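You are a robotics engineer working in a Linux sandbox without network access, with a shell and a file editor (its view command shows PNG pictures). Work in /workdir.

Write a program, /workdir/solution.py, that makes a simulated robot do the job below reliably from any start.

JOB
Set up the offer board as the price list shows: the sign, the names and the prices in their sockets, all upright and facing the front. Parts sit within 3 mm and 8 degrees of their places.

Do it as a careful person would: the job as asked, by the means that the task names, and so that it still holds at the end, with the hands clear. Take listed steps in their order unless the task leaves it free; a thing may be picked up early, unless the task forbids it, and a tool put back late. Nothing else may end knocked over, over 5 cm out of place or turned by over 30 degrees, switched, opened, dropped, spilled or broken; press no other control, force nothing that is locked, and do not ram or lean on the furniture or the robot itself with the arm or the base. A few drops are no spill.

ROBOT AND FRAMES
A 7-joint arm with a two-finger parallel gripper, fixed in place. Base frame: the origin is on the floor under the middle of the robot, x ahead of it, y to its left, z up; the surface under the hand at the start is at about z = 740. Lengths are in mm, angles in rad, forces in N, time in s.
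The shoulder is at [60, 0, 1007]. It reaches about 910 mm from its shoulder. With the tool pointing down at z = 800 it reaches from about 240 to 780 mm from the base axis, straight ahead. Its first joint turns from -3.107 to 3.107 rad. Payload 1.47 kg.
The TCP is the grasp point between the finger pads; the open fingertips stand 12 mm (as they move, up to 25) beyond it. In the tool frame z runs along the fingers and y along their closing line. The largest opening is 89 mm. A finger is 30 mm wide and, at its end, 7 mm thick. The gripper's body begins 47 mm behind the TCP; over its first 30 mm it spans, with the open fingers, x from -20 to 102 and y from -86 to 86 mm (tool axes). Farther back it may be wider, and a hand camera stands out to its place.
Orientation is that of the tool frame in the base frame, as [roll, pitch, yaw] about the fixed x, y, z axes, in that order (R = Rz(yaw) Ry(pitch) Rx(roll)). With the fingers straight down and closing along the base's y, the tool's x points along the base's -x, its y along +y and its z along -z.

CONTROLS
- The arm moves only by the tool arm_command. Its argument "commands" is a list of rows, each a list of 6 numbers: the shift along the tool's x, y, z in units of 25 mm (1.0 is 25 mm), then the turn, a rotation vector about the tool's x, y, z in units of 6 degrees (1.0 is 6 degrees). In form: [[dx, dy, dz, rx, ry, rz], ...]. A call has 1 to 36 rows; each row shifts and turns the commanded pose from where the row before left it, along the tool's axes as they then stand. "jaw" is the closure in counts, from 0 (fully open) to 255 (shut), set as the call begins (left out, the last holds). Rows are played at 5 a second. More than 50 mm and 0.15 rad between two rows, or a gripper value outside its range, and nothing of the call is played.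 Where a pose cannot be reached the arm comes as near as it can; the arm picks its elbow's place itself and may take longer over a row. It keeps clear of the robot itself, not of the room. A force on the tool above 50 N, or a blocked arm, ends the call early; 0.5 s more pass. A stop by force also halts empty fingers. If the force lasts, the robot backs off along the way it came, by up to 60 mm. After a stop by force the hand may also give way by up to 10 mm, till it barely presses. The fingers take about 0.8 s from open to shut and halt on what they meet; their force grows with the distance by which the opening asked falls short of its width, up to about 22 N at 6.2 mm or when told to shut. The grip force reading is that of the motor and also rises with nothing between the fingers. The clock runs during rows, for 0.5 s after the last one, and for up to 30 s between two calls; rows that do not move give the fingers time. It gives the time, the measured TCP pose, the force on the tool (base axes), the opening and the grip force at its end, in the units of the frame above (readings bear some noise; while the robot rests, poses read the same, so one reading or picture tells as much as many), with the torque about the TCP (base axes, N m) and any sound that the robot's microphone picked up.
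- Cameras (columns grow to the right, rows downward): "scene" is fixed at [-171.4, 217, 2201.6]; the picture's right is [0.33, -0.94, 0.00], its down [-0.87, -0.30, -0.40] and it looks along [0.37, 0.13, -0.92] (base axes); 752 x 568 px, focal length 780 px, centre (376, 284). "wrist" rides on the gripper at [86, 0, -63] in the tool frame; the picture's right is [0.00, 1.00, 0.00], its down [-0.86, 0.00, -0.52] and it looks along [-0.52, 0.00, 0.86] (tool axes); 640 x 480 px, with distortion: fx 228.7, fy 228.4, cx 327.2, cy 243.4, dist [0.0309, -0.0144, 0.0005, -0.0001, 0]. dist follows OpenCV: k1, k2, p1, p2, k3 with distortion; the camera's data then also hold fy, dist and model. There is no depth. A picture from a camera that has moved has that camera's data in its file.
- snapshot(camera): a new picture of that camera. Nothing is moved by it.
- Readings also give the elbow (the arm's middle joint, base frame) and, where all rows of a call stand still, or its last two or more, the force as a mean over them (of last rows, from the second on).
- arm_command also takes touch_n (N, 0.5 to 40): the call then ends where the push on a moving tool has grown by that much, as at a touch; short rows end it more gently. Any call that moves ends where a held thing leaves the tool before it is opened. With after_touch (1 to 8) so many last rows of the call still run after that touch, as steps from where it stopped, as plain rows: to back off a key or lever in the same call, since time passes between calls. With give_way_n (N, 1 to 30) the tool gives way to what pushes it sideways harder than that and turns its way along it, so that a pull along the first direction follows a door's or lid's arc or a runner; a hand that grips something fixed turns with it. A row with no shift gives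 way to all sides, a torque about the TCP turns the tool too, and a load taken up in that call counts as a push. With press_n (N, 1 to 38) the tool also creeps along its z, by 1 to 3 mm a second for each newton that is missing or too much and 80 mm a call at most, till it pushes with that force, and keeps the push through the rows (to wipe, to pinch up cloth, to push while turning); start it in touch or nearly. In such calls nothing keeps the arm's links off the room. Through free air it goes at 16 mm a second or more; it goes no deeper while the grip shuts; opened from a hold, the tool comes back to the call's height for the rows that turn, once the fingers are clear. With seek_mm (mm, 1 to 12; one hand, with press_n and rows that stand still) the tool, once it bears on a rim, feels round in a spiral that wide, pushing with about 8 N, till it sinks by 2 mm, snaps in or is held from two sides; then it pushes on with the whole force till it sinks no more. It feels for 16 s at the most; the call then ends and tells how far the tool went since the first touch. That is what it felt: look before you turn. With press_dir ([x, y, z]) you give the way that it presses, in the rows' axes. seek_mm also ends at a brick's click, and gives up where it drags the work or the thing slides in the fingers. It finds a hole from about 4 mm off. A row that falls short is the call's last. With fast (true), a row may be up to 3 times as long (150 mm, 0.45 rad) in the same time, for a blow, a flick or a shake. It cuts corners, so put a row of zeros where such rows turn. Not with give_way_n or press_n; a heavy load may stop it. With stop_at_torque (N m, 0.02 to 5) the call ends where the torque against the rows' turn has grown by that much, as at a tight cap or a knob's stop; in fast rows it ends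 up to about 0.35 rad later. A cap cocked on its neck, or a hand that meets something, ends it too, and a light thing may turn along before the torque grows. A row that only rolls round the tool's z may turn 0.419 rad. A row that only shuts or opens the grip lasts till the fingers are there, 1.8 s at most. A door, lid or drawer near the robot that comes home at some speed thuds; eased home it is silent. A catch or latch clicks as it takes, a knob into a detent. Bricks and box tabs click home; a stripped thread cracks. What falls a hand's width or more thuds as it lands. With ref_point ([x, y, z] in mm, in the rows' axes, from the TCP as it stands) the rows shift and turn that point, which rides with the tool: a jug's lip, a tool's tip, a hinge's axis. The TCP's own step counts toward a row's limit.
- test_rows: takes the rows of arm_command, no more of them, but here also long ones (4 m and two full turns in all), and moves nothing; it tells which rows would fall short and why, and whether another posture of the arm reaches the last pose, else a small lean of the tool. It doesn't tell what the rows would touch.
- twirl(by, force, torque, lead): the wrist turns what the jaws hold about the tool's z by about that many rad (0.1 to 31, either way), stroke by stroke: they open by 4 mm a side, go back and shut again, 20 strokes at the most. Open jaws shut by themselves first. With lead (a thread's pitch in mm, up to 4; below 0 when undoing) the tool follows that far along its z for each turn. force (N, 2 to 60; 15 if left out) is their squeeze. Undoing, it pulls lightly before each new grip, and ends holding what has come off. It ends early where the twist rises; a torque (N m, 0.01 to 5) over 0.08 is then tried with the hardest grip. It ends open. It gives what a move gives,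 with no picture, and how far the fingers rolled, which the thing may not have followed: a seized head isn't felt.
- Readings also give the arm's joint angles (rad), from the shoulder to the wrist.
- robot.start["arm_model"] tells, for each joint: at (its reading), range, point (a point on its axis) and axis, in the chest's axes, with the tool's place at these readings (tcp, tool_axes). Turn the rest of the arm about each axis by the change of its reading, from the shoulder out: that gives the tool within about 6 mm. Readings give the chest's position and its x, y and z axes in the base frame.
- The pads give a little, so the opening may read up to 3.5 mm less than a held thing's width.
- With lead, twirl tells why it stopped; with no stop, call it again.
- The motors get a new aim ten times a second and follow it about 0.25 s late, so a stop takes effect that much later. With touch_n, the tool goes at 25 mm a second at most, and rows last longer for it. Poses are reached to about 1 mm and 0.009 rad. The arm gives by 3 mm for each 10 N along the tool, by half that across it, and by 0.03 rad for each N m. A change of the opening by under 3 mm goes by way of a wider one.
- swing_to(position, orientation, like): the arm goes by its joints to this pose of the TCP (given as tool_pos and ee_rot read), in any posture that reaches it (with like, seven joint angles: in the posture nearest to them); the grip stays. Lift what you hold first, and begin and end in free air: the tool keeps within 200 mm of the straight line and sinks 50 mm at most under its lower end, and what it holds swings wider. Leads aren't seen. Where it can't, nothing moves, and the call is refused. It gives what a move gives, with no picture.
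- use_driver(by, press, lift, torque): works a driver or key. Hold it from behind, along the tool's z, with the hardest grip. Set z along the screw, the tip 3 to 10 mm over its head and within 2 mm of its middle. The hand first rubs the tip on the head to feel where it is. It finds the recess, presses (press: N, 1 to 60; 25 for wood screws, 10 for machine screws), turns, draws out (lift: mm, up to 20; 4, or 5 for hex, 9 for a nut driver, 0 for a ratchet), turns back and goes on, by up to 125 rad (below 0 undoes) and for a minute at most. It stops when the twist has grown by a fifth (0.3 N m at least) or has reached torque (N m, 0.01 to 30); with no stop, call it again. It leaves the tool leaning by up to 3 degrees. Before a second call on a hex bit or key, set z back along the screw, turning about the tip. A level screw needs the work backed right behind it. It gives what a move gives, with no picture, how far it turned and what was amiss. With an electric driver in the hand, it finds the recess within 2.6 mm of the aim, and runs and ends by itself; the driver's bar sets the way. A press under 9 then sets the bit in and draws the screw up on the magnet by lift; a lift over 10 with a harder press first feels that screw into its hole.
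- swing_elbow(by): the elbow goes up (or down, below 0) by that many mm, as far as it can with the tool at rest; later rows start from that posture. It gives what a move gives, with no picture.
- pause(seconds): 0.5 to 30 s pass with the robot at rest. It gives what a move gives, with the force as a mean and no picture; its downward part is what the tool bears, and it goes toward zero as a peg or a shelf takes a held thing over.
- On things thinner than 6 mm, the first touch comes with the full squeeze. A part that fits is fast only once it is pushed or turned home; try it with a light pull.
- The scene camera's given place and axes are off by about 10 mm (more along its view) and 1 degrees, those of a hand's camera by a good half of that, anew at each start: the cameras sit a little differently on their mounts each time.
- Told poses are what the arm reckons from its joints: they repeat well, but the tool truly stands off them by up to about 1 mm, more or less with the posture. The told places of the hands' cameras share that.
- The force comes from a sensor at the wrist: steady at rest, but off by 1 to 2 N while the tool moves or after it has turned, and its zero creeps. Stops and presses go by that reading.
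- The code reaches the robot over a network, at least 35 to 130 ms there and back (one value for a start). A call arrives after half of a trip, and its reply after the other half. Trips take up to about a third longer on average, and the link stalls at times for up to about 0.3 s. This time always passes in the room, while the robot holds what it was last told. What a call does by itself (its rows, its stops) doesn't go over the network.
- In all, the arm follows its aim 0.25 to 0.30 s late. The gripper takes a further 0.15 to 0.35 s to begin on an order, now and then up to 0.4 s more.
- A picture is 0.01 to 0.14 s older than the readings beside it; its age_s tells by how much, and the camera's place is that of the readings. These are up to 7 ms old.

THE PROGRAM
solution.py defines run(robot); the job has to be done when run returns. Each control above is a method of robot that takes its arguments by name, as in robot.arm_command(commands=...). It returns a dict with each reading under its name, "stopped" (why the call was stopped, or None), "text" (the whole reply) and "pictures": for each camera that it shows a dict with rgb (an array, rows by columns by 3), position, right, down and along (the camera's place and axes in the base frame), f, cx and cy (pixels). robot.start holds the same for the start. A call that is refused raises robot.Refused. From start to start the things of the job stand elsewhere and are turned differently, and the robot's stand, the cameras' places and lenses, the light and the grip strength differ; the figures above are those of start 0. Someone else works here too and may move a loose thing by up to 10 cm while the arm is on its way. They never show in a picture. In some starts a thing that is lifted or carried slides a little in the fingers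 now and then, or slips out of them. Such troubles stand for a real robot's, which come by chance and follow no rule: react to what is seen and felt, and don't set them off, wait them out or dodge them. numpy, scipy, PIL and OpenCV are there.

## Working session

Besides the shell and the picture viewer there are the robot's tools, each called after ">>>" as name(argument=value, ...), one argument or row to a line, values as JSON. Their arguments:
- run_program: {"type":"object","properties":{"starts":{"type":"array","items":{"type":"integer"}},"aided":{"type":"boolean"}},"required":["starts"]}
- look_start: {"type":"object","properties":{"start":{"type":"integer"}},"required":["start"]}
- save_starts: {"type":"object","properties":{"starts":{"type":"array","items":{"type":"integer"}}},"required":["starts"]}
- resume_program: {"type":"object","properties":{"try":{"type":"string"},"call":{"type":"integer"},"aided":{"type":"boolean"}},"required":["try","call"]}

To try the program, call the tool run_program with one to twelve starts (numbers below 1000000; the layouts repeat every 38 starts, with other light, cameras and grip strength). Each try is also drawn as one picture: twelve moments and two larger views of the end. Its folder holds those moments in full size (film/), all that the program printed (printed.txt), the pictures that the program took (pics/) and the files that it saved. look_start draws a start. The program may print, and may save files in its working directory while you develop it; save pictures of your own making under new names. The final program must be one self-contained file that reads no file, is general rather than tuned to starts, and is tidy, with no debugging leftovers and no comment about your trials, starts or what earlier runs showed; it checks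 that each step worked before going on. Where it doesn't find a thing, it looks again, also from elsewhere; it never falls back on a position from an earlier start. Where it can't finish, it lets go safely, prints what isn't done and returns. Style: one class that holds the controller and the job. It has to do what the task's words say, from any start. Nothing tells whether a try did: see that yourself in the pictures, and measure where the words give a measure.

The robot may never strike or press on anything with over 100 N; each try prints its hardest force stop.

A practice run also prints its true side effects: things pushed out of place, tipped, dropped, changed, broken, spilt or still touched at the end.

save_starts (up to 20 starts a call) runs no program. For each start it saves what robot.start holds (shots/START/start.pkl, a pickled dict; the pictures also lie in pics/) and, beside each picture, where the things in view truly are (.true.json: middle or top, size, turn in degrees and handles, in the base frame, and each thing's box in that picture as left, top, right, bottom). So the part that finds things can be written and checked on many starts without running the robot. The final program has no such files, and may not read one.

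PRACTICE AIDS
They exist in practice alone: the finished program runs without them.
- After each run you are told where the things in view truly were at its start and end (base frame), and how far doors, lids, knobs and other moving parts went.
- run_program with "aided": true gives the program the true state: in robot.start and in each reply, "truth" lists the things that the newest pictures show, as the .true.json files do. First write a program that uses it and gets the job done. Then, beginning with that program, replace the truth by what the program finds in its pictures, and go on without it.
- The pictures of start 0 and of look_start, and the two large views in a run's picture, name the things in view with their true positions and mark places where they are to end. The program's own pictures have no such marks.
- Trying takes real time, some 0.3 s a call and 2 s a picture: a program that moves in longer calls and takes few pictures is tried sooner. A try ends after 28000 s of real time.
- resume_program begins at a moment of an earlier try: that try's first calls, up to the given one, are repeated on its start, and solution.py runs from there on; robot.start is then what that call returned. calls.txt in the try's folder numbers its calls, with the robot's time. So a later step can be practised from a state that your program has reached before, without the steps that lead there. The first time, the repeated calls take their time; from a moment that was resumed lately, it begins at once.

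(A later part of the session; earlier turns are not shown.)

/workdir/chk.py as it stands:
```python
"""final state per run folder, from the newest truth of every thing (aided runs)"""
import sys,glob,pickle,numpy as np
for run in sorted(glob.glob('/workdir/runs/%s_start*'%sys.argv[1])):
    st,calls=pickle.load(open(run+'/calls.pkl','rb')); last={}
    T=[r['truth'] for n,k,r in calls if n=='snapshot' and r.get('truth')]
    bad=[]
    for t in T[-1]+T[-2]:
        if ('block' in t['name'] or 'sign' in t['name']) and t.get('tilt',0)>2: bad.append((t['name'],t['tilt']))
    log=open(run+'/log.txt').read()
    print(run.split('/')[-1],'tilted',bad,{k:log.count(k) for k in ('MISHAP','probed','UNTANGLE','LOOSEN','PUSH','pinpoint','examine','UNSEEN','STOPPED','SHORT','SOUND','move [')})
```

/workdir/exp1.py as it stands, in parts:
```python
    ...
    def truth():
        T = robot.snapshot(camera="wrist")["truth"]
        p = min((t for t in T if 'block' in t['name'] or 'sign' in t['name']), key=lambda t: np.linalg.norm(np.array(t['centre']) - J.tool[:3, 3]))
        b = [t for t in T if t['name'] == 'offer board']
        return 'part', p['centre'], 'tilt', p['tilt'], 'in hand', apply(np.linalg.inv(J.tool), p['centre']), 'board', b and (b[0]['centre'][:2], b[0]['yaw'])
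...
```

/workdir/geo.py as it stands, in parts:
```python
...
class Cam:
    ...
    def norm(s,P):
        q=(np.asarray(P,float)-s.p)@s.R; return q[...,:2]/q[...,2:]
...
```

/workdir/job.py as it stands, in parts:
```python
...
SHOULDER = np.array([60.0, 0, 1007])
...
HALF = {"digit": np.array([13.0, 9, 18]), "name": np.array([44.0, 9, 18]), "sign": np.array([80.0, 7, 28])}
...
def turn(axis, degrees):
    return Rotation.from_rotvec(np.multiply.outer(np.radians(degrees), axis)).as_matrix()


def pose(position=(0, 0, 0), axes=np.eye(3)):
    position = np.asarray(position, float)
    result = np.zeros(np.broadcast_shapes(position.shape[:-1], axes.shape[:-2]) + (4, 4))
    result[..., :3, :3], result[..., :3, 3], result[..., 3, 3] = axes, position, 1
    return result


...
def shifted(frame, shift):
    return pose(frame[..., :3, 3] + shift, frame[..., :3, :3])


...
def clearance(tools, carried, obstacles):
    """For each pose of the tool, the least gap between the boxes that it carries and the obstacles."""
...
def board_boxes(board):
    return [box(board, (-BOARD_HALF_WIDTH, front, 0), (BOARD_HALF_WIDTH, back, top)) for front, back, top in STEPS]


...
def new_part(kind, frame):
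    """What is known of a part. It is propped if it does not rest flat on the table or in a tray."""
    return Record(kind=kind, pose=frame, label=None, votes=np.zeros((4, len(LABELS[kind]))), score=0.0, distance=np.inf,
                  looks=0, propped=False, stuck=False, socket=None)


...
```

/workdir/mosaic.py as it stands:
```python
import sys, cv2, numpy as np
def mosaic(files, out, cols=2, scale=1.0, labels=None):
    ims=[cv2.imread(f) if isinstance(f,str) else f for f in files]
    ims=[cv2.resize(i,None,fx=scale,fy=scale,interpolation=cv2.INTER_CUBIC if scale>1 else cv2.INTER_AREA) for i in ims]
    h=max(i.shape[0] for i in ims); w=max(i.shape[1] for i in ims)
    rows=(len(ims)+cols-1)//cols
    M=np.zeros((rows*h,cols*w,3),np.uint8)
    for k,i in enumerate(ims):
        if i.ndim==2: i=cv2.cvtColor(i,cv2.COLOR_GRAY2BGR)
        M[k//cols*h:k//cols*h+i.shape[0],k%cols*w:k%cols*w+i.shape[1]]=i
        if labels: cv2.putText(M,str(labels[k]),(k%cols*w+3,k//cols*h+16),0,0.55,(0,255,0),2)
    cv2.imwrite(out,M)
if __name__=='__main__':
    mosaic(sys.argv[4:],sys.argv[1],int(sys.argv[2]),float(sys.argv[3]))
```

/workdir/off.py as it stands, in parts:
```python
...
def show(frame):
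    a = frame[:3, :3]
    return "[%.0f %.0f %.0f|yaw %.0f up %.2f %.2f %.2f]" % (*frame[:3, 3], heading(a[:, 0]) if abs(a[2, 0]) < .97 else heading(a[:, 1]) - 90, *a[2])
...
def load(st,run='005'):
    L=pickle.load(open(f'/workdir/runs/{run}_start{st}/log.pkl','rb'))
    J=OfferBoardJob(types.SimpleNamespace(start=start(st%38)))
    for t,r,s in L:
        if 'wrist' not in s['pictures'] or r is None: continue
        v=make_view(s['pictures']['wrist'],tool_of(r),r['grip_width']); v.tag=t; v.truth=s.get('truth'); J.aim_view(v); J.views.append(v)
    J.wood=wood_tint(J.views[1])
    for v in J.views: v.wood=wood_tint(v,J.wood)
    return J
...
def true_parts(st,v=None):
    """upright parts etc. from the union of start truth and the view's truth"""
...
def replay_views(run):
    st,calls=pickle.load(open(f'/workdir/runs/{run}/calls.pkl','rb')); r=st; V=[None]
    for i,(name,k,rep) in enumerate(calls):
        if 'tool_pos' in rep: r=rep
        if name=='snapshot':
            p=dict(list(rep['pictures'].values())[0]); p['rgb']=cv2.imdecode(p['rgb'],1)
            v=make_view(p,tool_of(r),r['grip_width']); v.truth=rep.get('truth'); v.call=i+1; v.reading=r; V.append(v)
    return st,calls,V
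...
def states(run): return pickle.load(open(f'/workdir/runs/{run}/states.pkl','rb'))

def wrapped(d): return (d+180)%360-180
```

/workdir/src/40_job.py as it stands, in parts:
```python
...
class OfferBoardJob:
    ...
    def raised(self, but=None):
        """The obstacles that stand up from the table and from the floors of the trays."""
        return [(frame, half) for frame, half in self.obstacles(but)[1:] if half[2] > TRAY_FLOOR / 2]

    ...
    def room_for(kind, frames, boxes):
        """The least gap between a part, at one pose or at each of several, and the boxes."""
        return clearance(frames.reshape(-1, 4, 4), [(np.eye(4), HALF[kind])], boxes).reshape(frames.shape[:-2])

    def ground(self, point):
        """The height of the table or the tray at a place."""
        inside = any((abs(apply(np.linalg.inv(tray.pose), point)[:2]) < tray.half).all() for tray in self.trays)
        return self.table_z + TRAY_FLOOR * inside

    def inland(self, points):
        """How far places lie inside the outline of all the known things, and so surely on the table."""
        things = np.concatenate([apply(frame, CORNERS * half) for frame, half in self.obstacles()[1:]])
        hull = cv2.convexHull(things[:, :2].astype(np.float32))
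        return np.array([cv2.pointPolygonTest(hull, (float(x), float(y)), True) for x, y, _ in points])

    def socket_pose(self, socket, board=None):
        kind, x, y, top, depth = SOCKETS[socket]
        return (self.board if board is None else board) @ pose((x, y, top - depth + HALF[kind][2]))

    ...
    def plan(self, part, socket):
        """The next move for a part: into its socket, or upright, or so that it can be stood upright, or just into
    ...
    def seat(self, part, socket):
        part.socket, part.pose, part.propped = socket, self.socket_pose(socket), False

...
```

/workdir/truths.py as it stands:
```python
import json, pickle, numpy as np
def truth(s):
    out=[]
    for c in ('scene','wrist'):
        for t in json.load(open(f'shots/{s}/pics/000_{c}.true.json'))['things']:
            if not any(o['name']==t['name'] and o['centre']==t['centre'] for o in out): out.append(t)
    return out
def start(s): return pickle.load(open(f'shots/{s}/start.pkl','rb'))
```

>>> run_program(
  starts=[49,59,51,52,56,60,61,62,63,64],
  aided=true,
)

```text
start 49: the program ran to its end; ended at 535 s after 311 calls; force stops 0; side effects: none; picture: runs/024_start49/film.png
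truly, at the start (base frame, mm): offer board middle [271.0, 502.0, 798.0], turned -40.0 degrees; offer sign middle [158.0, 752.0, 772.0], turned -45.0 degrees; soy sauce name block middle [166.0, 390.0, 758.0], turned -30.0 degrees; number seven block middle [540.0, 189.0, 762.0], turned 75.0 degrees; number nine block middle [220.0, 319.0, 758.0], turned 66.0 degrees; number five block middle [476.0, 387.0, 762.0], turned -42.0 degrees; oyster sauce name block middle [103.0, 622.0, 762.0], turned 45.0 degrees; number five block middle [387.0, 664.0, 758.0], turned -36.0 degrees; number eight block middle [285.0, 228.0, 758.0], turned -6.0 degrees; number zero block middle [662.0, 148.0, 758.0], turned 145.0 degrees; sugar name block middle [98.0, 734.0, 762.0], turned -48.0 degrees; number three block middle [564.0, 284.0, 762.0], turned 136.0 degrees; number six block middle [436.0, 321.0, 762.0], turned -99.0 degrees; number zero block middle [361.0, 173.0, 758.0], turned 8.0 degrees; number two block middle [410.0, 233.0, 762.0], turned -65.0 degrees; number one block middle [499.0, 237.0, 762.0], turned -45.0 degrees
truly, at the end (base frame, mm): offer board middle [271.0, 502.0, 798.0], turned -40.0 degrees; offer sign middle [327.0, 569.0, 874.0], turned -39.0 degrees; soy sauce name block middle [237.0, 576.0, 831.0], turned -40.0 degrees; number seven block middle [302.0, 522.0, 831.0], turned -40.0 degrees; number nine block middle [342.0, 489.0, 831.0], turned -40.0 degrees; number five block middle [373.0, 462.0, 831.0], turned -39.0 degrees; oyster sauce name block middle [199.0, 532.0, 799.0], turned -40.0 degrees; number five block middle [265.0, 477.0, 799.0], turned -40.0 degrees; number eight block middle [306.0, 444.0, 799.0], turned -40.0 degrees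; number zero block middle [336.0, 418.0, 799.0], turned -39.0 degrees; sugar name block middle [163.0, 487.0, 767.0], turned -40.0 degrees; number three block middle [229.0, 432.0, 767.0], turned -40.0 degrees; number six block middle [268.0, 399.0, 767.0], turned -40.0 degrees; number zero block middle [300.0, 373.0, 767.0], turned -40.0 degrees; number two block middle [410.0, 233.0, 762.0], turned -65.0 degrees; number tray middle [477.0, 258.0, 746.0], turned -45.0 degrees
The offer board is set up.
cpu 35 s, robot 535 s, 62 pictures

start 59: the program ran to its end; ended at 585 s after 319 calls; force stops 0; side effects: none; picture: runs/024_start59/film.png
truly, at the start (base frame, mm): offer board middle [348.0, 547.0, 798.0], turned -49.0 degrees; offer sign middle [185.0, 777.0, 772.0], turned -50.0 degrees; soy sauce name block middle [-8.0, 675.0, 762.0], turned -54.0 degrees; number seven block middle [666.0, 215.0, 758.0], turned -26.0 degrees; number nine block middle [311.0, 283.0, 758.0], turned -5.0 degrees; number five block middle [458.0, 158.0, 758.0], turned 157.0 degrees; oyster sauce name block middle [271.0, 374.0, 758.0], turned 13.0 degrees; number five block middle [183.0, 475.0, 758.0], turned 132.0 degrees; number eight block middle [600.0, 443.0, 758.0], turned 107.0 degrees; number zero block middle [479.0, 109.0, 758.0], turned 42.0 degrees; sugar name block middle [123.0, 462.0, 758.0], turned 129.0 degrees; number three block middle [539.0, 701.0, 758.0], turned 135.0 degrees; number six block middle [633.0, 501.0, 758.0], turned 126.0 degrees; number zero block middle [628.0, 118.0, 758.0], turned 68.0 degrees; number two block middle [445.0, 269.0, 762.0], turned -65.0 degrees; number one block middle [534.0, 272.0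, 762.0], turned -45.0 degrees
truly, at the end (base frame, mm): offer board middle [348.0, 547.0, 798.0], turned -49.0 degrees; offer sign middle [413.0, 603.0, 874.0], turned -49.0 degrees; soy sauce name block middle [325.0, 625.0, 831.0], turned -49.0 degrees; number seven block middle [382.0, 561.0, 831.0], turned -49.0 degrees; number nine block middle [416.0, 521.0, 831.0], turned -49.0 degrees; number five block middle [443.0, 491.0, 831.0], turned -49.0 degrees; oyster sauce name block middle [281.0, 587.0, 799.0], turned -49.0 degrees; number five block middle [338.0, 522.0, 799.0], turned -49.0 degrees; number eight block middle [372.0, 483.0, 799.0], turned -49.0 degrees; number zero block middle [355.0, 415.0, 767.0], turned -49.0 degrees; sugar name block middle [238.0, 549.0, 767.0], turned -49.0 degrees; number three block middle [294.0, 484.0, 767.0], turned -49.0 degrees; number six block middle [328.0, 445.0, 767.0], turned -49.0 degrees; number zero block middle [399.0, 453.0, 799.0], turned -49.0 degrees; name tray middle [102.0, 707.0, 746.0], turned -50.0 degrees; vinegar name block middle [43.0, 696.0, 762.0], turned -56.0 degrees
The offer board is set up.
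cpu 39 s, robot 585 s, 60 pictures

start 51: the program ran to its end; ended at 609 s after 336 calls; force stops 0; side effects: none; picture: runs/024_start51/film.png
truly, at the start (base frame, mm): offer board middle [389.0, 434.0, 798.0], turned -43.0 degrees; offer sign middle [228.0, 681.0, 772.0], turned -45.0 degrees; soy sauce name block middle [156.0, 654.0, 762.0], turned -24.0 degrees; number seven block middle [479.0, 33.0, 758.0], turned -85.0 degrees; number nine block middle [616.0, -53.0, 758.0], turned 155.0 degrees; number five block middle [324.0, 187.0, 758.0], turned -163.0 degrees; oyster sauce name block middle [57.0, 442.0, 749.0], turned 110.0 degrees; number five block middle [258.0, 358.0, 758.0], turned -111.0 degrees; number eight block middle [448.0, 97.0, 758.0], turned -171.0 degrees; number zero block middle [577.0, 105.0, 762.0], turned 66.0 degrees; sugar name block middle [182.0, 403.0, 758.0], turned 148.0 degrees; number three block middle [677.0, 403.0, 758.0], turned -63.0 degrees; number six block middle [335.0, 288.0, 758.0], turned 119.0 degrees; number zero block middle [695.0, 108.0, 758.0], turned 164.0 degrees; number two block middle [481.0, 163.0, 762.0], turned -65.0 degrees; number one block middle [569.0, 166.0, 762.0], turned -45.0 degrees
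truly, at the end (base frame, mm): offer board middle [389.0, 434.0, 798.0], turned -43.0 degrees; offer sign middle [449.0, 497.0, 874.0], turned -43.0 degrees; soy sauce name block middle [359.0, 510.0, 831.0], turned -43.0 degrees; number seven block middle [422.0, 451.0, 831.0], turned -43.0 degrees; number nine block middle [460.0, 415.0, 831.0], turned -43.0 degrees; number five block middle [488.0, 388.0, 831.0], turned -43.0 degrees; oyster sauce name block middle [320.0, 468.0, 799.0], turned -43.0 degrees; number five block middle [382.0, 408.0, 799.0], turned -43.0 degrees; number eight block middle [420.0, 372.0, 799.0], turned -43.0 degrees; number zero block middle [408.0, 303.0, 767.0], turned -43.0 degrees; sugar name block middle [279.0, 425.0, 767.0], turned -43.0 degrees; number three block middle [342.0, 367.0, 767.0], turned -43.0 degrees; number six block middle [380.0, 330.0, 767.0], turned -43.0 degrees; number zero block middle [448.0, 346.0, 799.0], turned -43.0 degrees; number one block middle [569.0, 166.0, 762.0], turned -45.0 degrees; number tray middle [548.0, 187.0, 746.0], turned -45.0 degrees
The offer board is set up.
cpu 35 s, robot 609 s, 64 pictures

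start 52: the program ran to its end; ended at 651 s after 374 calls; force stops 0; side effects: none; picture: runs/024_start52/film.png
truly, at the start (base frame, mm): offer board middle [334.0, 420.0, 798.0], turned -46.0 degrees; offer sign middle [193.0, 646.0, 772.0], turned -45.0 degrees; soy sauce name block middle [142.0, 350.0, 758.0], turned -163.0 degrees; number seven block middle [260.0, 212.0, 758.0], turned 133.0 degrees; number nine block middle [585.0, 288.0, 758.0], turned -169.0 degrees; number five block middle [535.0, 45.0, 762.0], turned 37.0 degrees; oyster sauce name block middle [231.0, 280.0, 758.0], turned 21.0 degrees; number five block middle [633.0, 17.0, 758.0], turned 61.0 degrees; number eight block middle [571.0, 83.0, 762.0], turned -94.0 degrees; number zero block middle [359.0, 214.0, 749.0], turned -135.0 degrees; sugar name block middle [88.0, 655.0, 762.0], turned -131.0 degrees; number three block middle [386.0, 70.0, 758.0], turned 172.0 degrees; number six block middle [487.0, -6.0, 758.0], turned 141.0 degrees; number zero block middle [524.0, -84.0, 758.0], turned -106.0 degrees; vinegar name block middle [58.0, 553.0, 762.0], turned -51.0 degrees; name tray middle [117.0, 569.0, 746.0], turned -45.0 degrees
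truly, at the end (base frame, mm): offer board middle [334.0, 420.0, 798.0], turned -46.0 degrees; offer sign middle [396.0, 481.0, 874.0], turned -46.0 degrees; soy sauce name block middle [308.0, 497.0, 831.0], turned -46.0 degrees; number seven block middle [368.0, 436.0, 831.0], turned -46.0 degrees; number nine block middle [403.0, 398.0, 831.0], turned -46.0 degrees; number five block middle [325.0, 395.0, 799.0], turned -46.0 degrees; oyster sauce name block middle [267.0, 457.0, 799.0], turned -46.0 degrees; number five block middle [431.0, 369.0, 831.0], turned -46.0 degrees; number eight block middle [362.0, 357.0, 799.0], turned -46.0 degrees; number zero block middle [391.0, 329.0, 799.0], turned -45.0 degrees; sugar name block middle [224.0, 417.0, 767.0], turned -46.0 degrees; number three block middle [285.0, 355.0, 767.0], turned -46.0 degrees; number six block middle [321.0, 318.0, 767.0], turned -46.0 degrees; number zero block middle [349.0, 289.0, 767.0], turned -46.0 degrees; vinegar name block middle [58.0, 553.0, 762.0], turned -51.0 degrees; name tray middle [117.0, 569.0, 746.0], turned -45.0 degrees
The offer board is set up.
cpu 40 s, robot 651 s, 71 pictures

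start 56: the program ran to its end; ended at 644 s after 356 calls; force stops 0; side effects: none; picture: runs/024_start56/film.png
truly, at the start (base frame, mm): offer board middle [399.0, 574.0, 798.0], turned -134.0 degrees; offer sign middle [193.0, 787.0, 772.0], turned -45.0 degrees; soy sauce name block middle [120.0, 747.0, 762.0], turned 156.0 degrees; number seven block middle [358.0, 222.0, 758.0], turned 143.0 degrees; number nine block middle [480.0, 118.0, 758.0], turned -144.0 degrees; number five block middle [482.0, 384.0, 762.0], turned -6.0 degrees; oyster sauce name block middle [13.0, 661.0, 762.0], turned 144.0 degrees; number five block middle [524.0, 344.0, 762.0], turned 22.0 degrees; number eight block middle [698.0, 242.0, 758.0], turned 124.0 degrees; number zero block middle [269.0, 323.0, 758.0], turned -156.0 degrees; sugar name block middle [202.0, 508.0, 758.0], turned 134.0 degrees; number three block middle [344.0, 372.0, 758.0], turned 155.0 degrees; number six block middle [529.0, 485.0, 758.0], turned -27.0 degrees; number zero block middle [554.0, 296.0, 762.0], turned 137.0 degrees; number two block middle [445.0, 269.0, 762.0], turned -65.0 degrees; number one block middle [534.0, 272.0, 762.0], turned -45.0 degrees
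truly, at the end (base frame, mm): offer board middle [462.0, 589.0, 798.0], turned -130.0 degrees; offer sign middle [529.0, 533.0, 874.0], turned -130.0 degrees; soy sauce name block middle [537.0, 624.0, 831.0], turned -130.0 degrees; number seven block middle [482.0, 557.0, 831.0], turned -130.0 degrees; number nine block middle [448.0, 517.0, 831.0], turned -129.0 degrees; number five block middle [437.0, 595.0, 799.0], turned -130.0 degrees; oyster sauce name block middle [492.0, 659.0, 799.0], turned -130.0 degrees; number five block middle [423.0, 486.0, 831.0], turned -130.0 degrees; number eight block middle [404.0, 555.0, 799.0], turned -131.0 degrees; number zero block middle [378.0, 524.0, 799.0], turned -130.0 degrees; sugar name block middle [447.0, 697.0, 767.0], turned -130.0 degrees; number three block middle [392.0, 632.0, 767.0], turned -130.0 degrees; number six block middle [359.0, 592.0, 767.0], turned -130.0 degrees; number zero block middle [334.0, 561.0, 767.0], turned -130.0 degrees; name tray middle [117.0, 711.0, 746.0], turned -45.0 degrees; vinegar name block middle [58.0, 694.0, 762.0], turned -51.0 degrees
The offer board is set up.
cpu 48 s, robot 644 s, 67 pictures

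start 60: the program ran to its end; ended at 772 s after 428 calls; force stops 0; side effects: none; picture: runs/024_start60/film.png
truly, at the start (base frame, mm): offer board middle [436.0, 359.0, 798.0], turned -49.0 degrees; offer sign middle [289.0, 621.0, 772.0], turned -43.0 degrees; soy sauce name block middle [237.0, 522.0, 762.0], turned -40.0 degrees; number seven block middle [679.0, 414.0, 758.0], turned 74.0 degrees; number nine block middle [748.0, 355.0, 758.0], turned 154.0 degrees; number five block middle [682.0, 287.0, 758.0], turned 81.0 degrees; oyster sauce name block middle [204.0, 331.0, 758.0], turned 171.0 degrees; number five block middle [610.0, 300.0, 749.0], turned -179.0 degrees; number eight block middle [396.0, 107.0, 758.0], turned -113.0 degrees; number zero block middle [440.0, 123.0, 749.0], turned -65.0 degrees; sugar name block middle [278.0, 559.0, 762.0], turned -60.0 degrees; number three block middle [670.0, 67.0, 762.0], turned 71.0 degrees; number six block middle [283.0, 291.0, 758.0], turned -174.0 degrees; number zero block middle [689.0, -145.0, 758.0], turned 6.0 degrees; vinegar name block middle [157.0, 524.0, 762.0], turned -49.0 degrees; name tray middle [215.0, 542.0, 746.0], turned -43.0 degrees
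truly, at the end (base frame, mm): offer board middle [436.0, 359.0, 798.0], turned -49.0 degrees; offer sign middle [501.0, 417.0, 874.0], turned -49.0 degrees; soy sauce name block middle [414.0, 438.0, 831.0], turned -49.0 degrees; number seven block middle [469.0, 373.0, 831.0], turned -49.0 degrees; number nine block middle [504.0, 334.0, 831.0], turned -49.0 degrees; number five block middle [426.0, 335.0, 799.0], turned -49.0 degrees; oyster sauce name block middle [370.0, 399.0, 799.0], turned -49.0 degrees; number five block middle [530.0, 304.0, 831.0], turned -49.0 degrees; number eight block middle [460.0, 296.0, 799.0], turned -49.0 degrees; number zero block middle [487.0, 265.0, 799.0], turned -49.0 degrees; sugar name block middle [327.0, 362.0, 767.0], turned -49.0 degrees; number three block middle [382.0, 296.0, 767.0], turned -49.0 degrees; number six block middle [417.0, 257.0, 767.0], turned -49.0 degrees; number zero block middle [443.0, 227.0, 767.0], turned -49.0 degrees; vinegar name block middle [157.0, 524.0, 762.0], turned -49.0 degrees; name tray middle [215.0, 542.0, 746.0], turned -43.0 degrees
The offer board is set up.
cpu 46 s, robot 772 s, 80 pictures

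start 61: the program ran to its end; ended at 600 s after 338 calls; force stops 0; side effects: none; picture: runs/024_start61/film.png
truly, at the start (base frame, mm): offer board middle [492.0, 421.0, 798.0], turned -132.0 degrees; offer sign middle [214.0, 665.0, 772.0], turned -43.0 degrees; soy sauce name block middle [271.0, 471.0, 758.0], turned 36.0 degrees; number seven block middle [509.0, 164.0, 762.0], turned -65.0 degrees; number nine block middle [374.0, 216.0, 758.0], turned 99.0 degrees; number five block middle [658.0, -89.0, 758.0], turned 88.0 degrees; oyster sauce name block middle [226.0, 259.0, 758.0], turned -20.0 degrees; number five block middle [633.0, 276.0, 758.0], turned 33.0 degrees; number eight block middle [726.0, -71.0, 758.0], turned -148.0 degrees; number zero block middle [298.0, 193.0, 758.0], turned 39.0 degrees; sugar name block middle [152.0, 361.0, 758.0], turned -139.0 degrees; number three block middle [430.0, 19.0, 758.0], turned -128.0 degrees; number six block middle [712.0, -16.0, 758.0], turned 49.0 degrees; number zero block middle [573.0, 308.0, 758.0], turned 131.0 degrees; number two block middle [481.0, 92.0, 762.0], turned -65.0 degrees; number one block middle [569.0, 95.0, 762.0], turned -45.0 degrees
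truly, at the end (base frame, mm): offer board middle [492.0, 421.0, 798.0], turned -132.0 degrees; offer sign middle [557.0, 364.0, 874.0], turned -132.0 degrees; soy sauce name block middle [567.0, 453.0, 831.0], turned -132.0 degrees; number seven block middle [510.0, 389.0, 831.0], turned -132.0 degrees; number nine block middle [476.0, 351.0, 831.0], turned -132.0 degrees; number five block middle [450.0, 320.0, 831.0], turned -132.0 degrees; oyster sauce name block middle [524.0, 492.0, 799.0], turned -132.0 degrees; number five block middle [466.0, 428.0, 799.0], turned -132.0 degrees; number eight block middle [432.0, 389.0, 799.0], turned -132.0 degrees; number zero block middle [406.0, 358.0, 799.0], turned -132.0 degrees; sugar name block middle [480.0, 530.0, 767.0], turned -132.0 degrees; number three block middle [424.0, 466.0, 767.0], turned -131.0 degrees; number six block middle [389.0, 427.0, 767.0], turned -132.0 degrees; number zero block middle [362.0, 398.0, 767.0], turned -132.0 degrees; name tray middle [141.0, 586.0, 746.0], turned -43.0 degrees; number two block middle [481.0, 92.0, 762.0], turned -65.0 degrees
'OYSTER SAUCE': the part slipped out of the fingers
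The offer board is set up.
cpu 39 s, robot 600 s, 64 pictures

start 62: the program ran to its end; ended at 514 s after 294 calls; force stops 0; side effects: none; picture: runs/024_start62/film.png
truly, at the start (base frame, mm): offer board middle [381.0, 457.0, 798.0], turned 36.0 degrees; offer sign middle [174.0, 655.0, 772.0], turned -45.0 degrees; soy sauce name block middle [159.0, 578.0, 762.0], turned -173.0 degrees; number seven block middle [568.0, 179.0, 762.0], turned -22.0 degrees; number nine block middle [260.0, 172.0, 758.0], turned 14.0 degrees; number five block middle [577.0, -87.0, 758.0], turned 74.0 degrees; oyster sauce name block middle [177.0, 318.0, 758.0], turned 35.0 degrees; number five block middle [238.0, 250.0, 758.0], turned 18.0 degrees; number eight block middle [493.0, 117.0, 762.0], turned 88.0 degrees; number zero block middle [666.0, 406.0, 758.0], turned -11.0 degrees; sugar name block middle [120.0, 357.0, 758.0], turned -98.0 degrees; number three block middle [305.0, 251.0, 758.0], turned -20.0 degrees; number six block middle [450.0, 2.0, 758.0], turned -41.0 degrees; number zero block middle [380.0, 61.0, 758.0], turned -173.0 degrees; vinegar name block middle [40.0, 561.0, 762.0], turned -51.0 degrees; name tray middle [98.0, 578.0, 746.0], turned -45.0 degrees
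truly, at the end (base frame, mm): offer board middle [333.0, 433.0, 798.0], turned 40.0 degrees; offer sign middle [277.0, 500.0, 874.0], turned 40.0 degrees; soy sauce name block middle [253.0, 413.0, 831.0], turned 40.0 degrees; number seven block middle [319.0, 468.0, 831.0], turned 40.0 degrees; number nine block middle [360.0, 501.0, 831.0], turned 40.0 degrees; number five block middle [390.0, 526.0, 831.0], turned 40.0 degrees; oyster sauce name block middle [290.0, 368.0, 799.0], turned 40.0 degrees; number five block middle [357.0, 423.0, 799.0], turned 40.0 degrees; number eight block middle [396.0, 456.0, 799.0], turned 40.0 degrees; number zero block middle [464.0, 437.0, 767.0], turned 40.0 degrees; sugar name block middle [327.0, 323.0, 767.0], turned 40.0 degrees; number three block middle [394.0, 378.0, 767.0], turned 40.0 degrees; number six block middle [434.0, 411.0, 767.0], turned 39.0 degrees; number zero block middle [427.0, 482.0, 799.0], turned 39.0 degrees; number two block middle [440.0, 133.0, 762.0], turned -65.0 degrees; number tray middle [507.0, 158.0, 746.0], turned -45.0 degrees
The offer board is set up.
cpu 33 s, robot 514 s, 56 pictures

start 63: the program ran to its end; ended at 642 s after 355 calls; force stops 0; side effects: none; picture: runs/024_start63/film.png
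truly, at the start (base frame, mm): offer board middle [366.0, 371.0, 798.0], turned -43.0 degrees; offer sign middle [228.0, 610.0, 772.0], turned -45.0 degrees; soy sauce name block middle [191.0, 472.0, 762.0], turned -113.0 degrees; number seven block middle [463.0, -16.0, 758.0], turned -61.0 degrees; number nine block middle [592.0, 131.0, 762.0], turned -171.0 degrees; number five block middle [725.0, -81.0, 758.0], turned -145.0 degrees; oyster sauce name block middle [189.0, 303.0, 758.0], turned 164.0 degrees; number five block middle [245.0, 198.0, 758.0], turned 136.0 degrees; number eight block middle [318.0, 88.0, 758.0], turned 143.0 degrees; number zero block middle [740.0, -23.0, 758.0], turned 77.0 degrees; sugar name block middle [121.0, 592.0, 762.0], turned -136.0 degrees; number three block middle [643.0, -108.0, 758.0], turned -166.0 degrees; number six block middle [324.0, 160.0, 758.0], turned 150.0 degrees; number zero block middle [390.0, 71.0, 758.0], turned -110.0 degrees; number two block middle [481.0, 92.0, 762.0], turned -65.0 degrees; number one block middle [569.0, 95.0, 762.0], turned -45.0 degrees
truly, at the end (base frame, mm): offer board middle [366.0, 371.0, 798.0], turned -43.0 degrees; offer sign middle [425.0, 434.0, 874.0], turned -43.0 degrees; soy sauce name block middle [336.0, 447.0, 831.0], turned -43.0 degrees; number seven block middle [398.0, 388.0, 831.0], turned -43.0 degrees; number nine block middle [436.0, 353.0, 831.0], turned -43.0 degrees; number five block middle [465.0, 325.0, 831.0], turned -43.0 degrees; oyster sauce name block middle [296.0, 405.0, 799.0], turned -43.0 degrees; number five block middle [358.0, 346.0, 799.0], turned -43.0 degrees; number eight block middle [397.0, 310.0, 799.0], turned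 -43.0 degrees; number zero block middle [425.0, 283.0, 799.0], turned -43.0 degrees; sugar name block middle [256.0, 362.0, 767.0], turned -43.0 degrees; number three block middle [318.0, 304.0, 767.0], turned -43.0 degrees; number six block middle [356.0, 268.0, 767.0], turned -43.0 degrees; number zero block middle [385.0, 241.0, 767.0], turned -43.0 degrees; vinegar name block middle [93.0, 518.0, 762.0], turned -51.0 degrees; name tray middle [152.0, 534.0, 746.0], turned -45.0 degrees
'5': the part slipped out of the fingers
The offer board is set up.
cpu 39 s, robot 642 s, 64 pictures

start 64: the program ran to its end; ended at 592 s after 326 calls; force stops 0; side effects: none; picture: runs/024_start64/film.png
truly, at the start (base frame, mm): offer board middle [450.0, 445.0, 798.0], turned -45.0 degrees; offer sign middle [299.0, 702.0, 772.0], turned -56.0 degrees; soy sauce name block middle [213.0, 422.0, 758.0], turned 33.0 degrees; number seven block middle [407.0, 245.0, 758.0], turned -36.0 degrees; number nine block middle [686.0, 15.0, 758.0], turned 108.0 degrees; number five block middle [702.0, 319.0, 758.0], turned -127.0 degrees; oyster sauce name block middle [274.0, 334.0, 758.0], turned -87.0 degrees; number five block middle [630.0, 230.0, 762.0], turned -159.0 degrees; number eight block middle [687.0, 503.0, 758.0], turned 154.0 degrees; number zero block middle [385.0, 209.0, 758.0], turned 49.0 degrees; sugar name block middle [250.0, 686.0, 762.0], turned -73.0 degrees; number three block middle [618.0, 75.0, 762.0], turned 111.0 degrees; number six block middle [511.0, 83.0, 758.0], turned 109.0 degrees; number zero block middle [766.0, 3.0, 758.0], turned -39.0 degrees; number two block middle [552.0, 163.0, 762.0], turned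 -65.0 degrees; number tray middle [619.0, 187.0, 746.0], turned -45.0 degrees
truly, at the end (base frame, mm): offer board middle [450.0, 445.0, 798.0], turned -45.0 degrees; offer sign middle [512.0, 506.0, 874.0], turned -45.0 degrees; soy sauce name block middle [422.0, 522.0, 831.0], turned -45.0 degrees; number seven block middle [483.0, 461.0, 831.0], turned -45.0 degrees; number nine block middle [520.0, 425.0, 831.0], turned -45.0 degrees; number five block middle [549.0, 396.0, 831.0], turned -45.0 degrees; oyster sauce name block middle [381.0, 481.0, 799.0], turned -45.0 degrees; number five block middle [442.0, 419.0, 799.0], turned -45.0 degrees; number eight block middle [478.0, 384.0, 799.0], turned -45.0 degrees; number zero block middle [466.0, 313.0, 767.0], turned -45.0 degrees; sugar name block middle [340.0, 441.0, 767.0], turned -45.0 degrees; number three block middle [400.0, 379.0, 767.0], turned -45.0 degrees; number six block middle [437.0, 343.0, 767.0], turned -45.0 degrees; number zero block middle [507.0, 355.0, 799.0], turned -45.0 degrees; number two block middle [552.0, 163.0, 762.0], turned -65.0 degrees; number tray middle [619.0, 187.0, 746.0], turned -45.0 degrees
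The offer board is set up.
cpu 53 s, robot 592 s, 63 pictures
```

```bash
cd /workdir && python ver.py 024 && python chk.py 024
```

```text
024_start49 ok [1.4 1. ] {'probed': 6, 'examine': 5, 'move [': 13}
024_start51 ok [2. 0.] {'examine': 6, 'UNSEEN': 1, 'move [': 14}
024_start52 ok [1.3 1. ] {'probed': 14, 'examine': 6, 'move [': 14}
024_start56 ok [1.5 1. ] {'probed': 2, 'examine': 2, 'move [': 16}
024_start59 ok [1.3 0. ] {'examine': 5, 'move [': 14}
024_start60 ok [1.3 0. ] {'probed': 9, 'examine': 14, 'move [': 17}
024_start61 ok [1.6 1. ] {'MISHAP': 1, 'probed': 2, 'examine': 8, 'move [': 14}
024_start62 ok [1.4 1. ] {'probed': 3, 'examine': 3, 'board searched': 1, 'move [': 13}
024_start63 ok [1.8 0. ] {'MISHAP': 1, 'probed': 2, 'examine': 3, 'move [': 16}
024_start64 ok [1.3 0. ] {'probed': 1, 'examine': 6, 'move [': 14}
024_start49 tilted [] {'MISHAP': 0, 'probed': 6, 'UNTANGLE': 0, 'LOOSEN': 0, 'PUSH': 0, 'pinpoint': 0, 'examine': 5, 'UNSEEN': 0, 'STOPPED': 0, 'SHORT': 0, 'SOUND': 0, 'move [': 13}
024_start51 tilted [] {'MISHAP': 0, 'probed': 0, 'UNTANGLE': 0, 'LOOSEN': 0, 'PUSH': 0, 'pinpoint': 0, 'examine': 6, 'UNSEEN': 1, 'STOPPED': 0, 'SHORT': 0, 'SOUND': 0, 'move [': 14}
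024_start52 tilted [] {'MISHAP': 0, 'probed': 14, 'UNTANGLE': 0, 'LOOSEN': 0, 'PUSH': 0, 'pinpoint': 0, 'examine': 6, 'UNSEEN': 0, 'STOPPED': 0, 'SHORT': 0, 'SOUND': 0, 'move [': 14}
024_start56 tilted [] {'MISHAP': 0, 'probed': 2, 'UNTANGLE': 0, 'LOOSEN': 0, 'PUSH': 0, 'pinpoint': 0, 'examine': 2, 'UNSEEN': 0, 'STOPPED': 0, 'SHORT': 0, 'SOUND': 0, 'move [': 16}
024_start59 tilted [] {'MISHAP': 0, 'probed': 0, 'UNTANGLE': 0, 'LOOSEN': 0, 'PUSH': 0, 'pinpoint': 0, 'examine': 5, 'UNSEEN': 0, 'STOPPED': 0, 'SHORT': 0, 'SOUND': 0, 'move [': 14}
024_start60 tilted [] {'MISHAP': 0, 'probed': 9, 'UNTANGLE': 0, 'LOOSEN': 0, 'PUSH': 0, 'pinpoint': 0, 'examine': 14, 'UNSEEN': 0, 'STOPPED': 0, 'SHORT': 0, 'SOUND': 0, 'move [': 17}
024_start61 tilted [] {'MISHAP': 1, 'probed': 2, 'UNTANGLE': 0, 'LOOSEN': 0, 'PUSH': 0, 'pinpoint': 0, 'examine': 8, 'UNSEEN': 0, 'STOPPED': 1, 'SHORT': 0, 'SOUND': 1, 'move [': 14}
024_start62 tilted [] {'MISHAP': 0, 'probed': 3, 'UNTANGLE': 0, 'LOOSEN': 0, 'PUSH': 0, 'pinpoint': 0, 'examine': 3, 'UNSEEN': 0, 'STOPPED': 0, 'SHORT': 0, 'SOUND': 0, 'move [': 13}
024_start63 tilted [] {'MISHAP': 1, 'probed': 2, 'UNTANGLE': 0, 'LOOSEN': 0, 'PUSH': 0, 'pinpoint': 0, 'examine': 3, 'UNSEEN': 0, 'STOPPED': 1, 'SHORT': 0, 'SOUND': 0, 'move [': 16}
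024_start64 tilted [] {'MISHAP': 0, 'probed': 1, 'UNTANGLE': 0, 'LOOSEN': 0, 'PUSH': 0, 'pinpoint': 0, 'examine': 6, 'UNSEEN': 0, 'STOPPED': 0, 'SHORT': 0, 'SOUND': 0, 'move [': 14}
```

```bash
cd /workdir && cat exp3.py; cat t43.py; cat t39.py; ls runs | awk -F_ '{print $1}' | uniq -c | tail -12; cat ver.py
```

```text
def experiment(J):
    """drops each part once on its way"""
    rng = np.random.default_rng(int(J.reading['tool_pos'][0] * 10)); done = set(); insert = OfferBoardJob.insert
    def dropping(self, socket):
        if socket not in done and rng.random() < DROP:
            done.add(socket)
            self.travel(self.holding(self.socket_pose(socket), 70), descend=False)
            off = np.r_[rng.normal(0, rng.choice([1.5, 6, 25]), 2), 0]
            if np.linalg.norm(off) < 8: off[2] = -rng.uniform(0, self.height_over(self.socket_pose(socket)) - 30)
            self.move(shifted(self.tool, off), shifted(self.tool, off))
            self.log('TEST DROP', off)
            self.opening = self.held.width + 5
            self.reading = self.robot.arm_command(commands=[[0.0] * 6] * 4, jaw=int((OPEN - self.opening) / .347))
            self.strays.append((self.held.kind, self.tool[:3, 3])); self.held = None
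            raise RuntimeError('test drop')
        insert(self, socket)
    OfferBoardJob.insert = dropping
    J.run()
DROP = 0.3
import sys,pickle,numpy as np
st,calls=pickle.load(open(f'/workdir/runs/{sys.argv[1]}/calls.pkl','rb')); last=None
for i,(n,k,r) in enumerate(calls):
    for t in r.get('truth') or []:
        if t['name']=='offer board':
            c=(*t['centre'][:2],t['yaw'])
            if c!=last: print(i+1,n,c,r.get('tool_pos'),r.get('time')); last=c
from off import *
def why(J,p):
    g=all_grips(p.kind); c=J.resting_costs(p.kind,p.pose); ok=np.flatnonzero(np.isfinite(c)); tools=p.pose@g.poses[ok]; W=g.widths[ok]
    ob=J.obstacles(p); tilt=np.degrees(np.arctan2(tools[:,2,0],-tools[:,2,2])).round()
    hand=np.ones(len(ok),bool)
    for w in np.unique(W):
        for way in (tools,backed(tools,30),shifted(tools,30*Z),backed(tools,70)): hand[W==w]&=clearance(way[W==w],hand_boxes(w+8),ob)>2
    ik=np.all([J.inverse(w)[1] for w in (tools,backed(tools,70),shifted(tools,70*Z))],0)
    limb=np.all([J.reachable(w,ob)[0] for w in (tools,backed(tools,70),shifted(tools,70*Z))],0)
    el=J.inverse(tools)[0][:,3]
    out=np.round(np.sum(tools[:,:2,2]*unit((p.pose[:3,3]-SHOULDER)[:2]),1),2)
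    print(show(p.pose),'radius',np.linalg.norm((p.pose[:3,3]-SHOULDER)[:2]).round(),'in board',show(np.linalg.inv(J.board)@p.pose))
    for w in np.unique(W):
        for t in np.unique(tilt):
            m=(W==w)&(tilt==t)&(out>0)
            if m.any(): print('  w',w,'tilt',t,'n',m.sum(),'hand',(m&hand).sum(),'ik',(m&ik).sum(),'limb',(m&limb).sum(),'all',(m&hand&limb).sum(),'elbow',el[m].max().round(2))
for a in sys.argv[1:]:
    run,k,l=a.split(':'); J,v=job_at(run,int(k)); why(J,[p for p in J.parts if p.label==l and p.socket is None][0])
      6 013
      4 014
      6 015
     10 016
     10 017
     10 018
     10 019
     10 020
      8 021
      1 022
      1 023
     10 024
"""aided runs: worst error of the parts in their sockets, from the truth of the last pictures"""
import sys,glob,pickle,numpy as np
N=dict(zip('0123456789','zero one two three four five six seven eight nine'.split()))
W=['SUGAR','3','6','0','OYSTER SAUCE','5','8','0','SOY SAUCE','7','9','5']
S=[(x,-81+58*k,767+32*k) for k in range(3) for x in (-74,12,64,104)]+[(0,87,874)]
names=['number %s block'%N[w] if w in N else w.lower()+' name block' for w in W]+['offer sign']
for run in sorted(glob.glob('/workdir/runs/%s_start*'%sys.argv[1])):
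    st,calls=pickle.load(open(run+'/calls.pkl','rb'))
    T=[r['truth'] for n,k,r in calls if n=='snapshot' and r.get('truth')][::-1][:8]
    b=next(t for x in T for t in x if t['name']=='offer board'); a=np.radians(b['yaw']); bad=[]; worst=[0,0]
    for n,(x,y,z) in zip(names,S):
        p=np.array([b['centre'][0]+x*np.cos(a)-y*np.sin(a),b['centre'][1]+x*np.sin(a)+y*np.cos(a),z])
        t=next((t for x in T for t in x if t['name']==n and np.linalg.norm(t['centre']-p)<25),None)
        if t is None: bad.append(n+' unseen'); continue
        e=[np.linalg.norm(t['centre']-p),max(abs((t['yaw']-b['yaw']+180)%360-180),t.get('tilt',0))]; worst=np.maximum(worst,e)
        if e[0]>2.6 or e[1]>5: bad.append((n,np.round(e,1)))
    log=open(run+'/log.txt').read()
    print(run.split('/')[-1],'BAD %s'%bad if bad else 'ok',np.round(worst,1),{k:c for k in ('MISHAP','probed','UNTANGLE','LOOSEN','PUSH','pinpoint','examine','UNSEEN','SHORT','board searched','move [') if (c:=log.count(k))})
```

```bash
cd /workdir && cat > t53.py <<'EOF'
# what the other person really moved, in all recorded aided runs
from off import *
import os
for run in sorted(os.listdir('runs')):
    if run[:3] not in ('015','016','017','018','019','020','021','024') or not os.path.exists(f'runs/{run}/calls.pkl'): continue
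    st,calls=pickle.load(open(f'runs/{run}/calls.pkl','rb')); s=int(run.split('start')[1])
    first=[t for t in (st.get('truth') or truth(s%38))]
    rest={}
    for t in truth(s%38): rest.setdefault(t['name'],[]).append(t)
    seen=set(); tools=[]
    for i,(n,k,r) in enumerate(calls):
        if 'tool_pos' in r and r.get('grip_width',99)<45: tools.append(r['tool_pos'])
        for t in r.get('truth') or []:
            if t['name'] not in rest or t['name'] in seen: continue
            o=min(rest[t['name']],key=lambda o:np.linalg.norm(np.subtract(o['centre'],t['centre'])))
            d=np.linalg.norm(np.subtract(o['centre'],t['centre']))
            handled=len(tools) and np.linalg.norm(np.array(tools)-o['centre'],axis=1).min()<60 and t['name']!='offer board'
            if 15<d<130 and not handled and abs(o['centre'][2]-t['centre'][2])<6:
                seen.add(t['name']); rad=lambda c: round(np.hypot(c[0]-60,c[1]))
                print(run,'call',i+1,'of',len(calls),t['name'],round(d),'turn',wrapped(t['yaw']-o['yaw']),'radius',rad(o['centre']),'->',rad(t['centre']))
EOF
python t53.py
```

```text
016_start2 call 211 of 413 number five block 89 turn 138.0 radius 617 -> 570
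019_start57 call 170 of 404 oyster sauce name block 51 turn 0.0 radius 741 -> 730
020_start40 call 25 of 389 offer board 56 turn -1.0 radius 579 -> 526
024_start56 call 13 of 356 offer board 45 turn 4.0 radius 667 -> 698
024_start62 call 25 of 294 offer board 54 turn 4.0 radius 558 -> 512
```

```bash
cd /workdir && cat > t54.py <<'EOF'
# planning after random moves of the board or of a part
from off import *
import os,copy
WANT=['SUGAR','3','6','0','OYSTER SAUCE','5','8','0','SOY SAUCE','7','9','5','SPECIAL OFFER']
def worlds():
    if os.path.exists('tmp/worlds.pkl'): return pickle.load(open('tmp/worlds.pkl','rb'))
    W={}
    for run in sorted(os.listdir('runs'),reverse=True):
        if run[:3] not in ('015','016','017','018','019','020','024'): continue
        s=int(run.split('start')[1])
        if s%38 in W: continue
        st,calls=pickle.load(open(f'runs/{run}/calls.pkl','rb')); S=states(run)
        k=max(i for i in range(1,len(S)) if S[i]['held'] is None and all(x['held'] is None for x in S[1:i]))
        x=S[k]; T=[t for t in (st.get('truth') or truth(s%38)) if 'block' in t['name'] or 'sign' in t['name']]
        P=[]
        for t in true_parts(0,Record(truth=T)):
            if any(np.linalg.norm(t.pose[:3,3]-p.pose[:3,3])<5 for p in P): continue
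            p=new_part(t.kind,t.pose); p.label=t.label; p.score=2; p.pose[2,3]+=.7
            if t.tilt>20:
                q=[q for q in x['parts'] if np.linalg.norm(q.pose[:3,3]-t.pose[:3,3])<10]
                if not q: continue
                p.pose=q[0].pose
            P.append(p)
        for q in x['parts']:
            if q.score>1.55 and all(np.linalg.norm(q.pose[:3,3]-p.pose[:3,3])>15 for p in P): q.stuck=False; P.append(q)
        x['parts']=P; W[s%38]=(run,{k:v for k,v in st.items() if k!='truth'},x)
    pickle.dump(W,open('tmp/worlds.pkl','wb')); return W
def make(w):
    run,st,x=w; J=OfferBoardJob(types.SimpleNamespace(start=st)); vars(J).update(copy.deepcopy(x)); J.misses=[]; J.strays=[]; return J
def chain(J,p,s):
    for k in range(5):
        m=J.plan(p,s)
        if m is None: return 'FAIL'
        p.pose=m.target
        if m.socket is not None: p.socket=s; return k+1
    return 'LOOP'
rad=lambda f: round(np.linalg.norm((f[:3,3]-SHOULDER)[:2]))
if __name__=='__main__':
  W=worlds(); mode=sys.argv[1]; rng=np.random.default_rng(int(sys.argv[2]))
  for L in sorted(W):
    for rep in range(int(sys.argv[3])):
        J=make(W[L]); t0=time.time(); moved=None
        for _ in range(200):
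            d=turn(Z,rng.uniform(0,360))@X*rng.uniform(45,100)
            if mode=='board':
                b=shifted(J.board,d)@pose(axes=turn(Z,rng.uniform(-6,6))); old=J.board; J.board=None; ob=J.raised(); J.board=old
                if clearance(np.eye(4)[None],board_boxes(b),ob)[0]>8 and J.inland([b[:3,3]])[0]>110: J.board=b; moved='board r%d'%rad(b); break
            else:
                c=[p for p in J.parts if p.label in WANT]; p=c[rng.integers(len(c))]
                f=pose(p.pose[:3,3]+d,turn(Z,rng.uniform(-180,180)*(p.kind=='digit'))@p.pose[:3,:3]); f[2,3]=J.ground(f[:3,3])+abs(f[2,:3])@HALF[p.kind]
                if J.room_for(p.kind,f,J.raised(p))>12 and J.inland([f[:3,3]])[0]>0: p.pose=f; moved=p; break
        if moved is None: print(L,'no move'); continue
        out=[]
        for s,w in enumerate(WANT):
            c=[p for p in J.parts if p.label==w and p.socket is None]
            if not c: out.append(w+':none'); continue
            p=c[0]
            if mode!='board' and p is not moved: J.seat(p,s); continue
            r0=rad(p.pose); f0=p.pose; r=chain(J,p,s)
            if r in('FAIL','LOOP') or r>3: out.append(f'{w}:{r} from r{r0} {show(f0)} socket r{rad(J.socket_pose(s))}'); J.seat(p,s)
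        if out: print(L,moved if mode=='board' else 'part',round(time.time()-t0),out,flush=True)
EOF
python -c "
from t54 import *
print(len(worlds()))"; (timeout 560 python t54.py board 1 3 > tmp/mc1.out 2>&1 &); timeout 540 python t54.py part 1 25 > tmp/mc2.out 2>&1; cat tmp/mc1.out; echo; cat tmp/mc2.out | grep -v "^[0-9]* part [0-9]* \['[0-9A-Z ]*:none'\]"
```

```text
38
0 board r514 16 ['6:FAIL from r516 [501 268 759|yaw 53 up 0.00 0.00 1.00] socket r443']
1 board r658 119 ['SUGAR:FAIL from r788 [507 649 759|yaw 3 up 0.00 0.00 1.00] socket r586', '8:FAIL from r798 [653 534 759|yaw -12 up 0.00 0.00 1.00] socket r635', 'SPECIAL OFFER:LOOP from r745 [257 719 773|yaw -34 up 0.00 0.00 1.00] socket r745']
1 board r634 28 ['SUGAR:FAIL from r788 [507 649 759|yaw 3 up 0.00 0.00 1.00] socket r588']
2 board r617 14 ['5:FAIL from r724 [683 368 759|yaw 30 up 0.00 0.00 1.00] socket r643']
6 board r460 12 ['5:FAIL from r556 [614 -44 759|yaw -81 up 0.00 0.00 1.00] socket r435']
7 board r612 16 ['8:FAIL from r488 [443 302 759|yaw 132 up 0.00 0.00 1.00] socket r553']
7 board r761 82 ['SUGAR:LOOP from r672 [185 660 763|yaw -35 up 0.00 0.00 1.00] socket r850']
8 board r585 13 ['8:FAIL from r544 [513 301 763|yaw -138 up 0.00 0.00 1.00] socket r560']
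8 board r643 84 ['5:FAIL from r725 [636 440 759|yaw -46 up 0.00 0.00 1.00] socket r620', 'SPECIAL OFFER:LOOP from r744 [264 716 773|yaw -45 up 0.00 0.00 1.00] socket r730']
8 board r549 26 ['8:FAIL from r544 [513 301 763|yaw -138 up 0.00 0.00 1.00] socket r527', '9:FAIL from r569 [551 288 763|yaw 36 up 0.00 0.00 1.00] socket r585']

10 part 20 ['8:FAIL from r782 [624 540 759|yaw -44 up 0.00 0.00 1.00] socket r599']
10 part 23 ['8:FAIL from r781 [605 559 759|yaw -153 up 0.00 0.00 1.00] socket r599']
10 part 19 ['8:FAIL from r762 [596 541 759|yaw -44 up 0.00 0.00 1.00] socket r599']
12 part 12 ['SUGAR:FAIL from r881 [528 747 758|yaw -161 up 0.00 0.00 1.00] socket r543']
21 part 29 ['3:FAIL from r915 [621 723 758|yaw 151 up 0.00 0.00 1.00] socket r537']
21 part 28 ['3:FAIL from r800 [477 682 758|yaw 32 up 0.00 0.00 1.00] socket r537']
21 part 23 ['3:FAIL from r906 [597 730 758|yaw 115 up 0.00 0.00 1.00] socket r537']
21 part 27 ['3:FAIL from r776 [476 655 758|yaw 128 up 0.00 0.00 1.00] socket r537']
21 part 25 ['3:FAIL from r897 [595 720 758|yaw 49 up 0.00 0.00 1.00] socket r537']
21 part 24 ['3:FAIL from r899 [579 734 758|yaw -118 up 0.00 0.00 1.00] socket r537']
21 part 29 ['3:FAIL from r891 [624 691 758|yaw 102 up 0.00 0.00 1.00] socket r537']
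```

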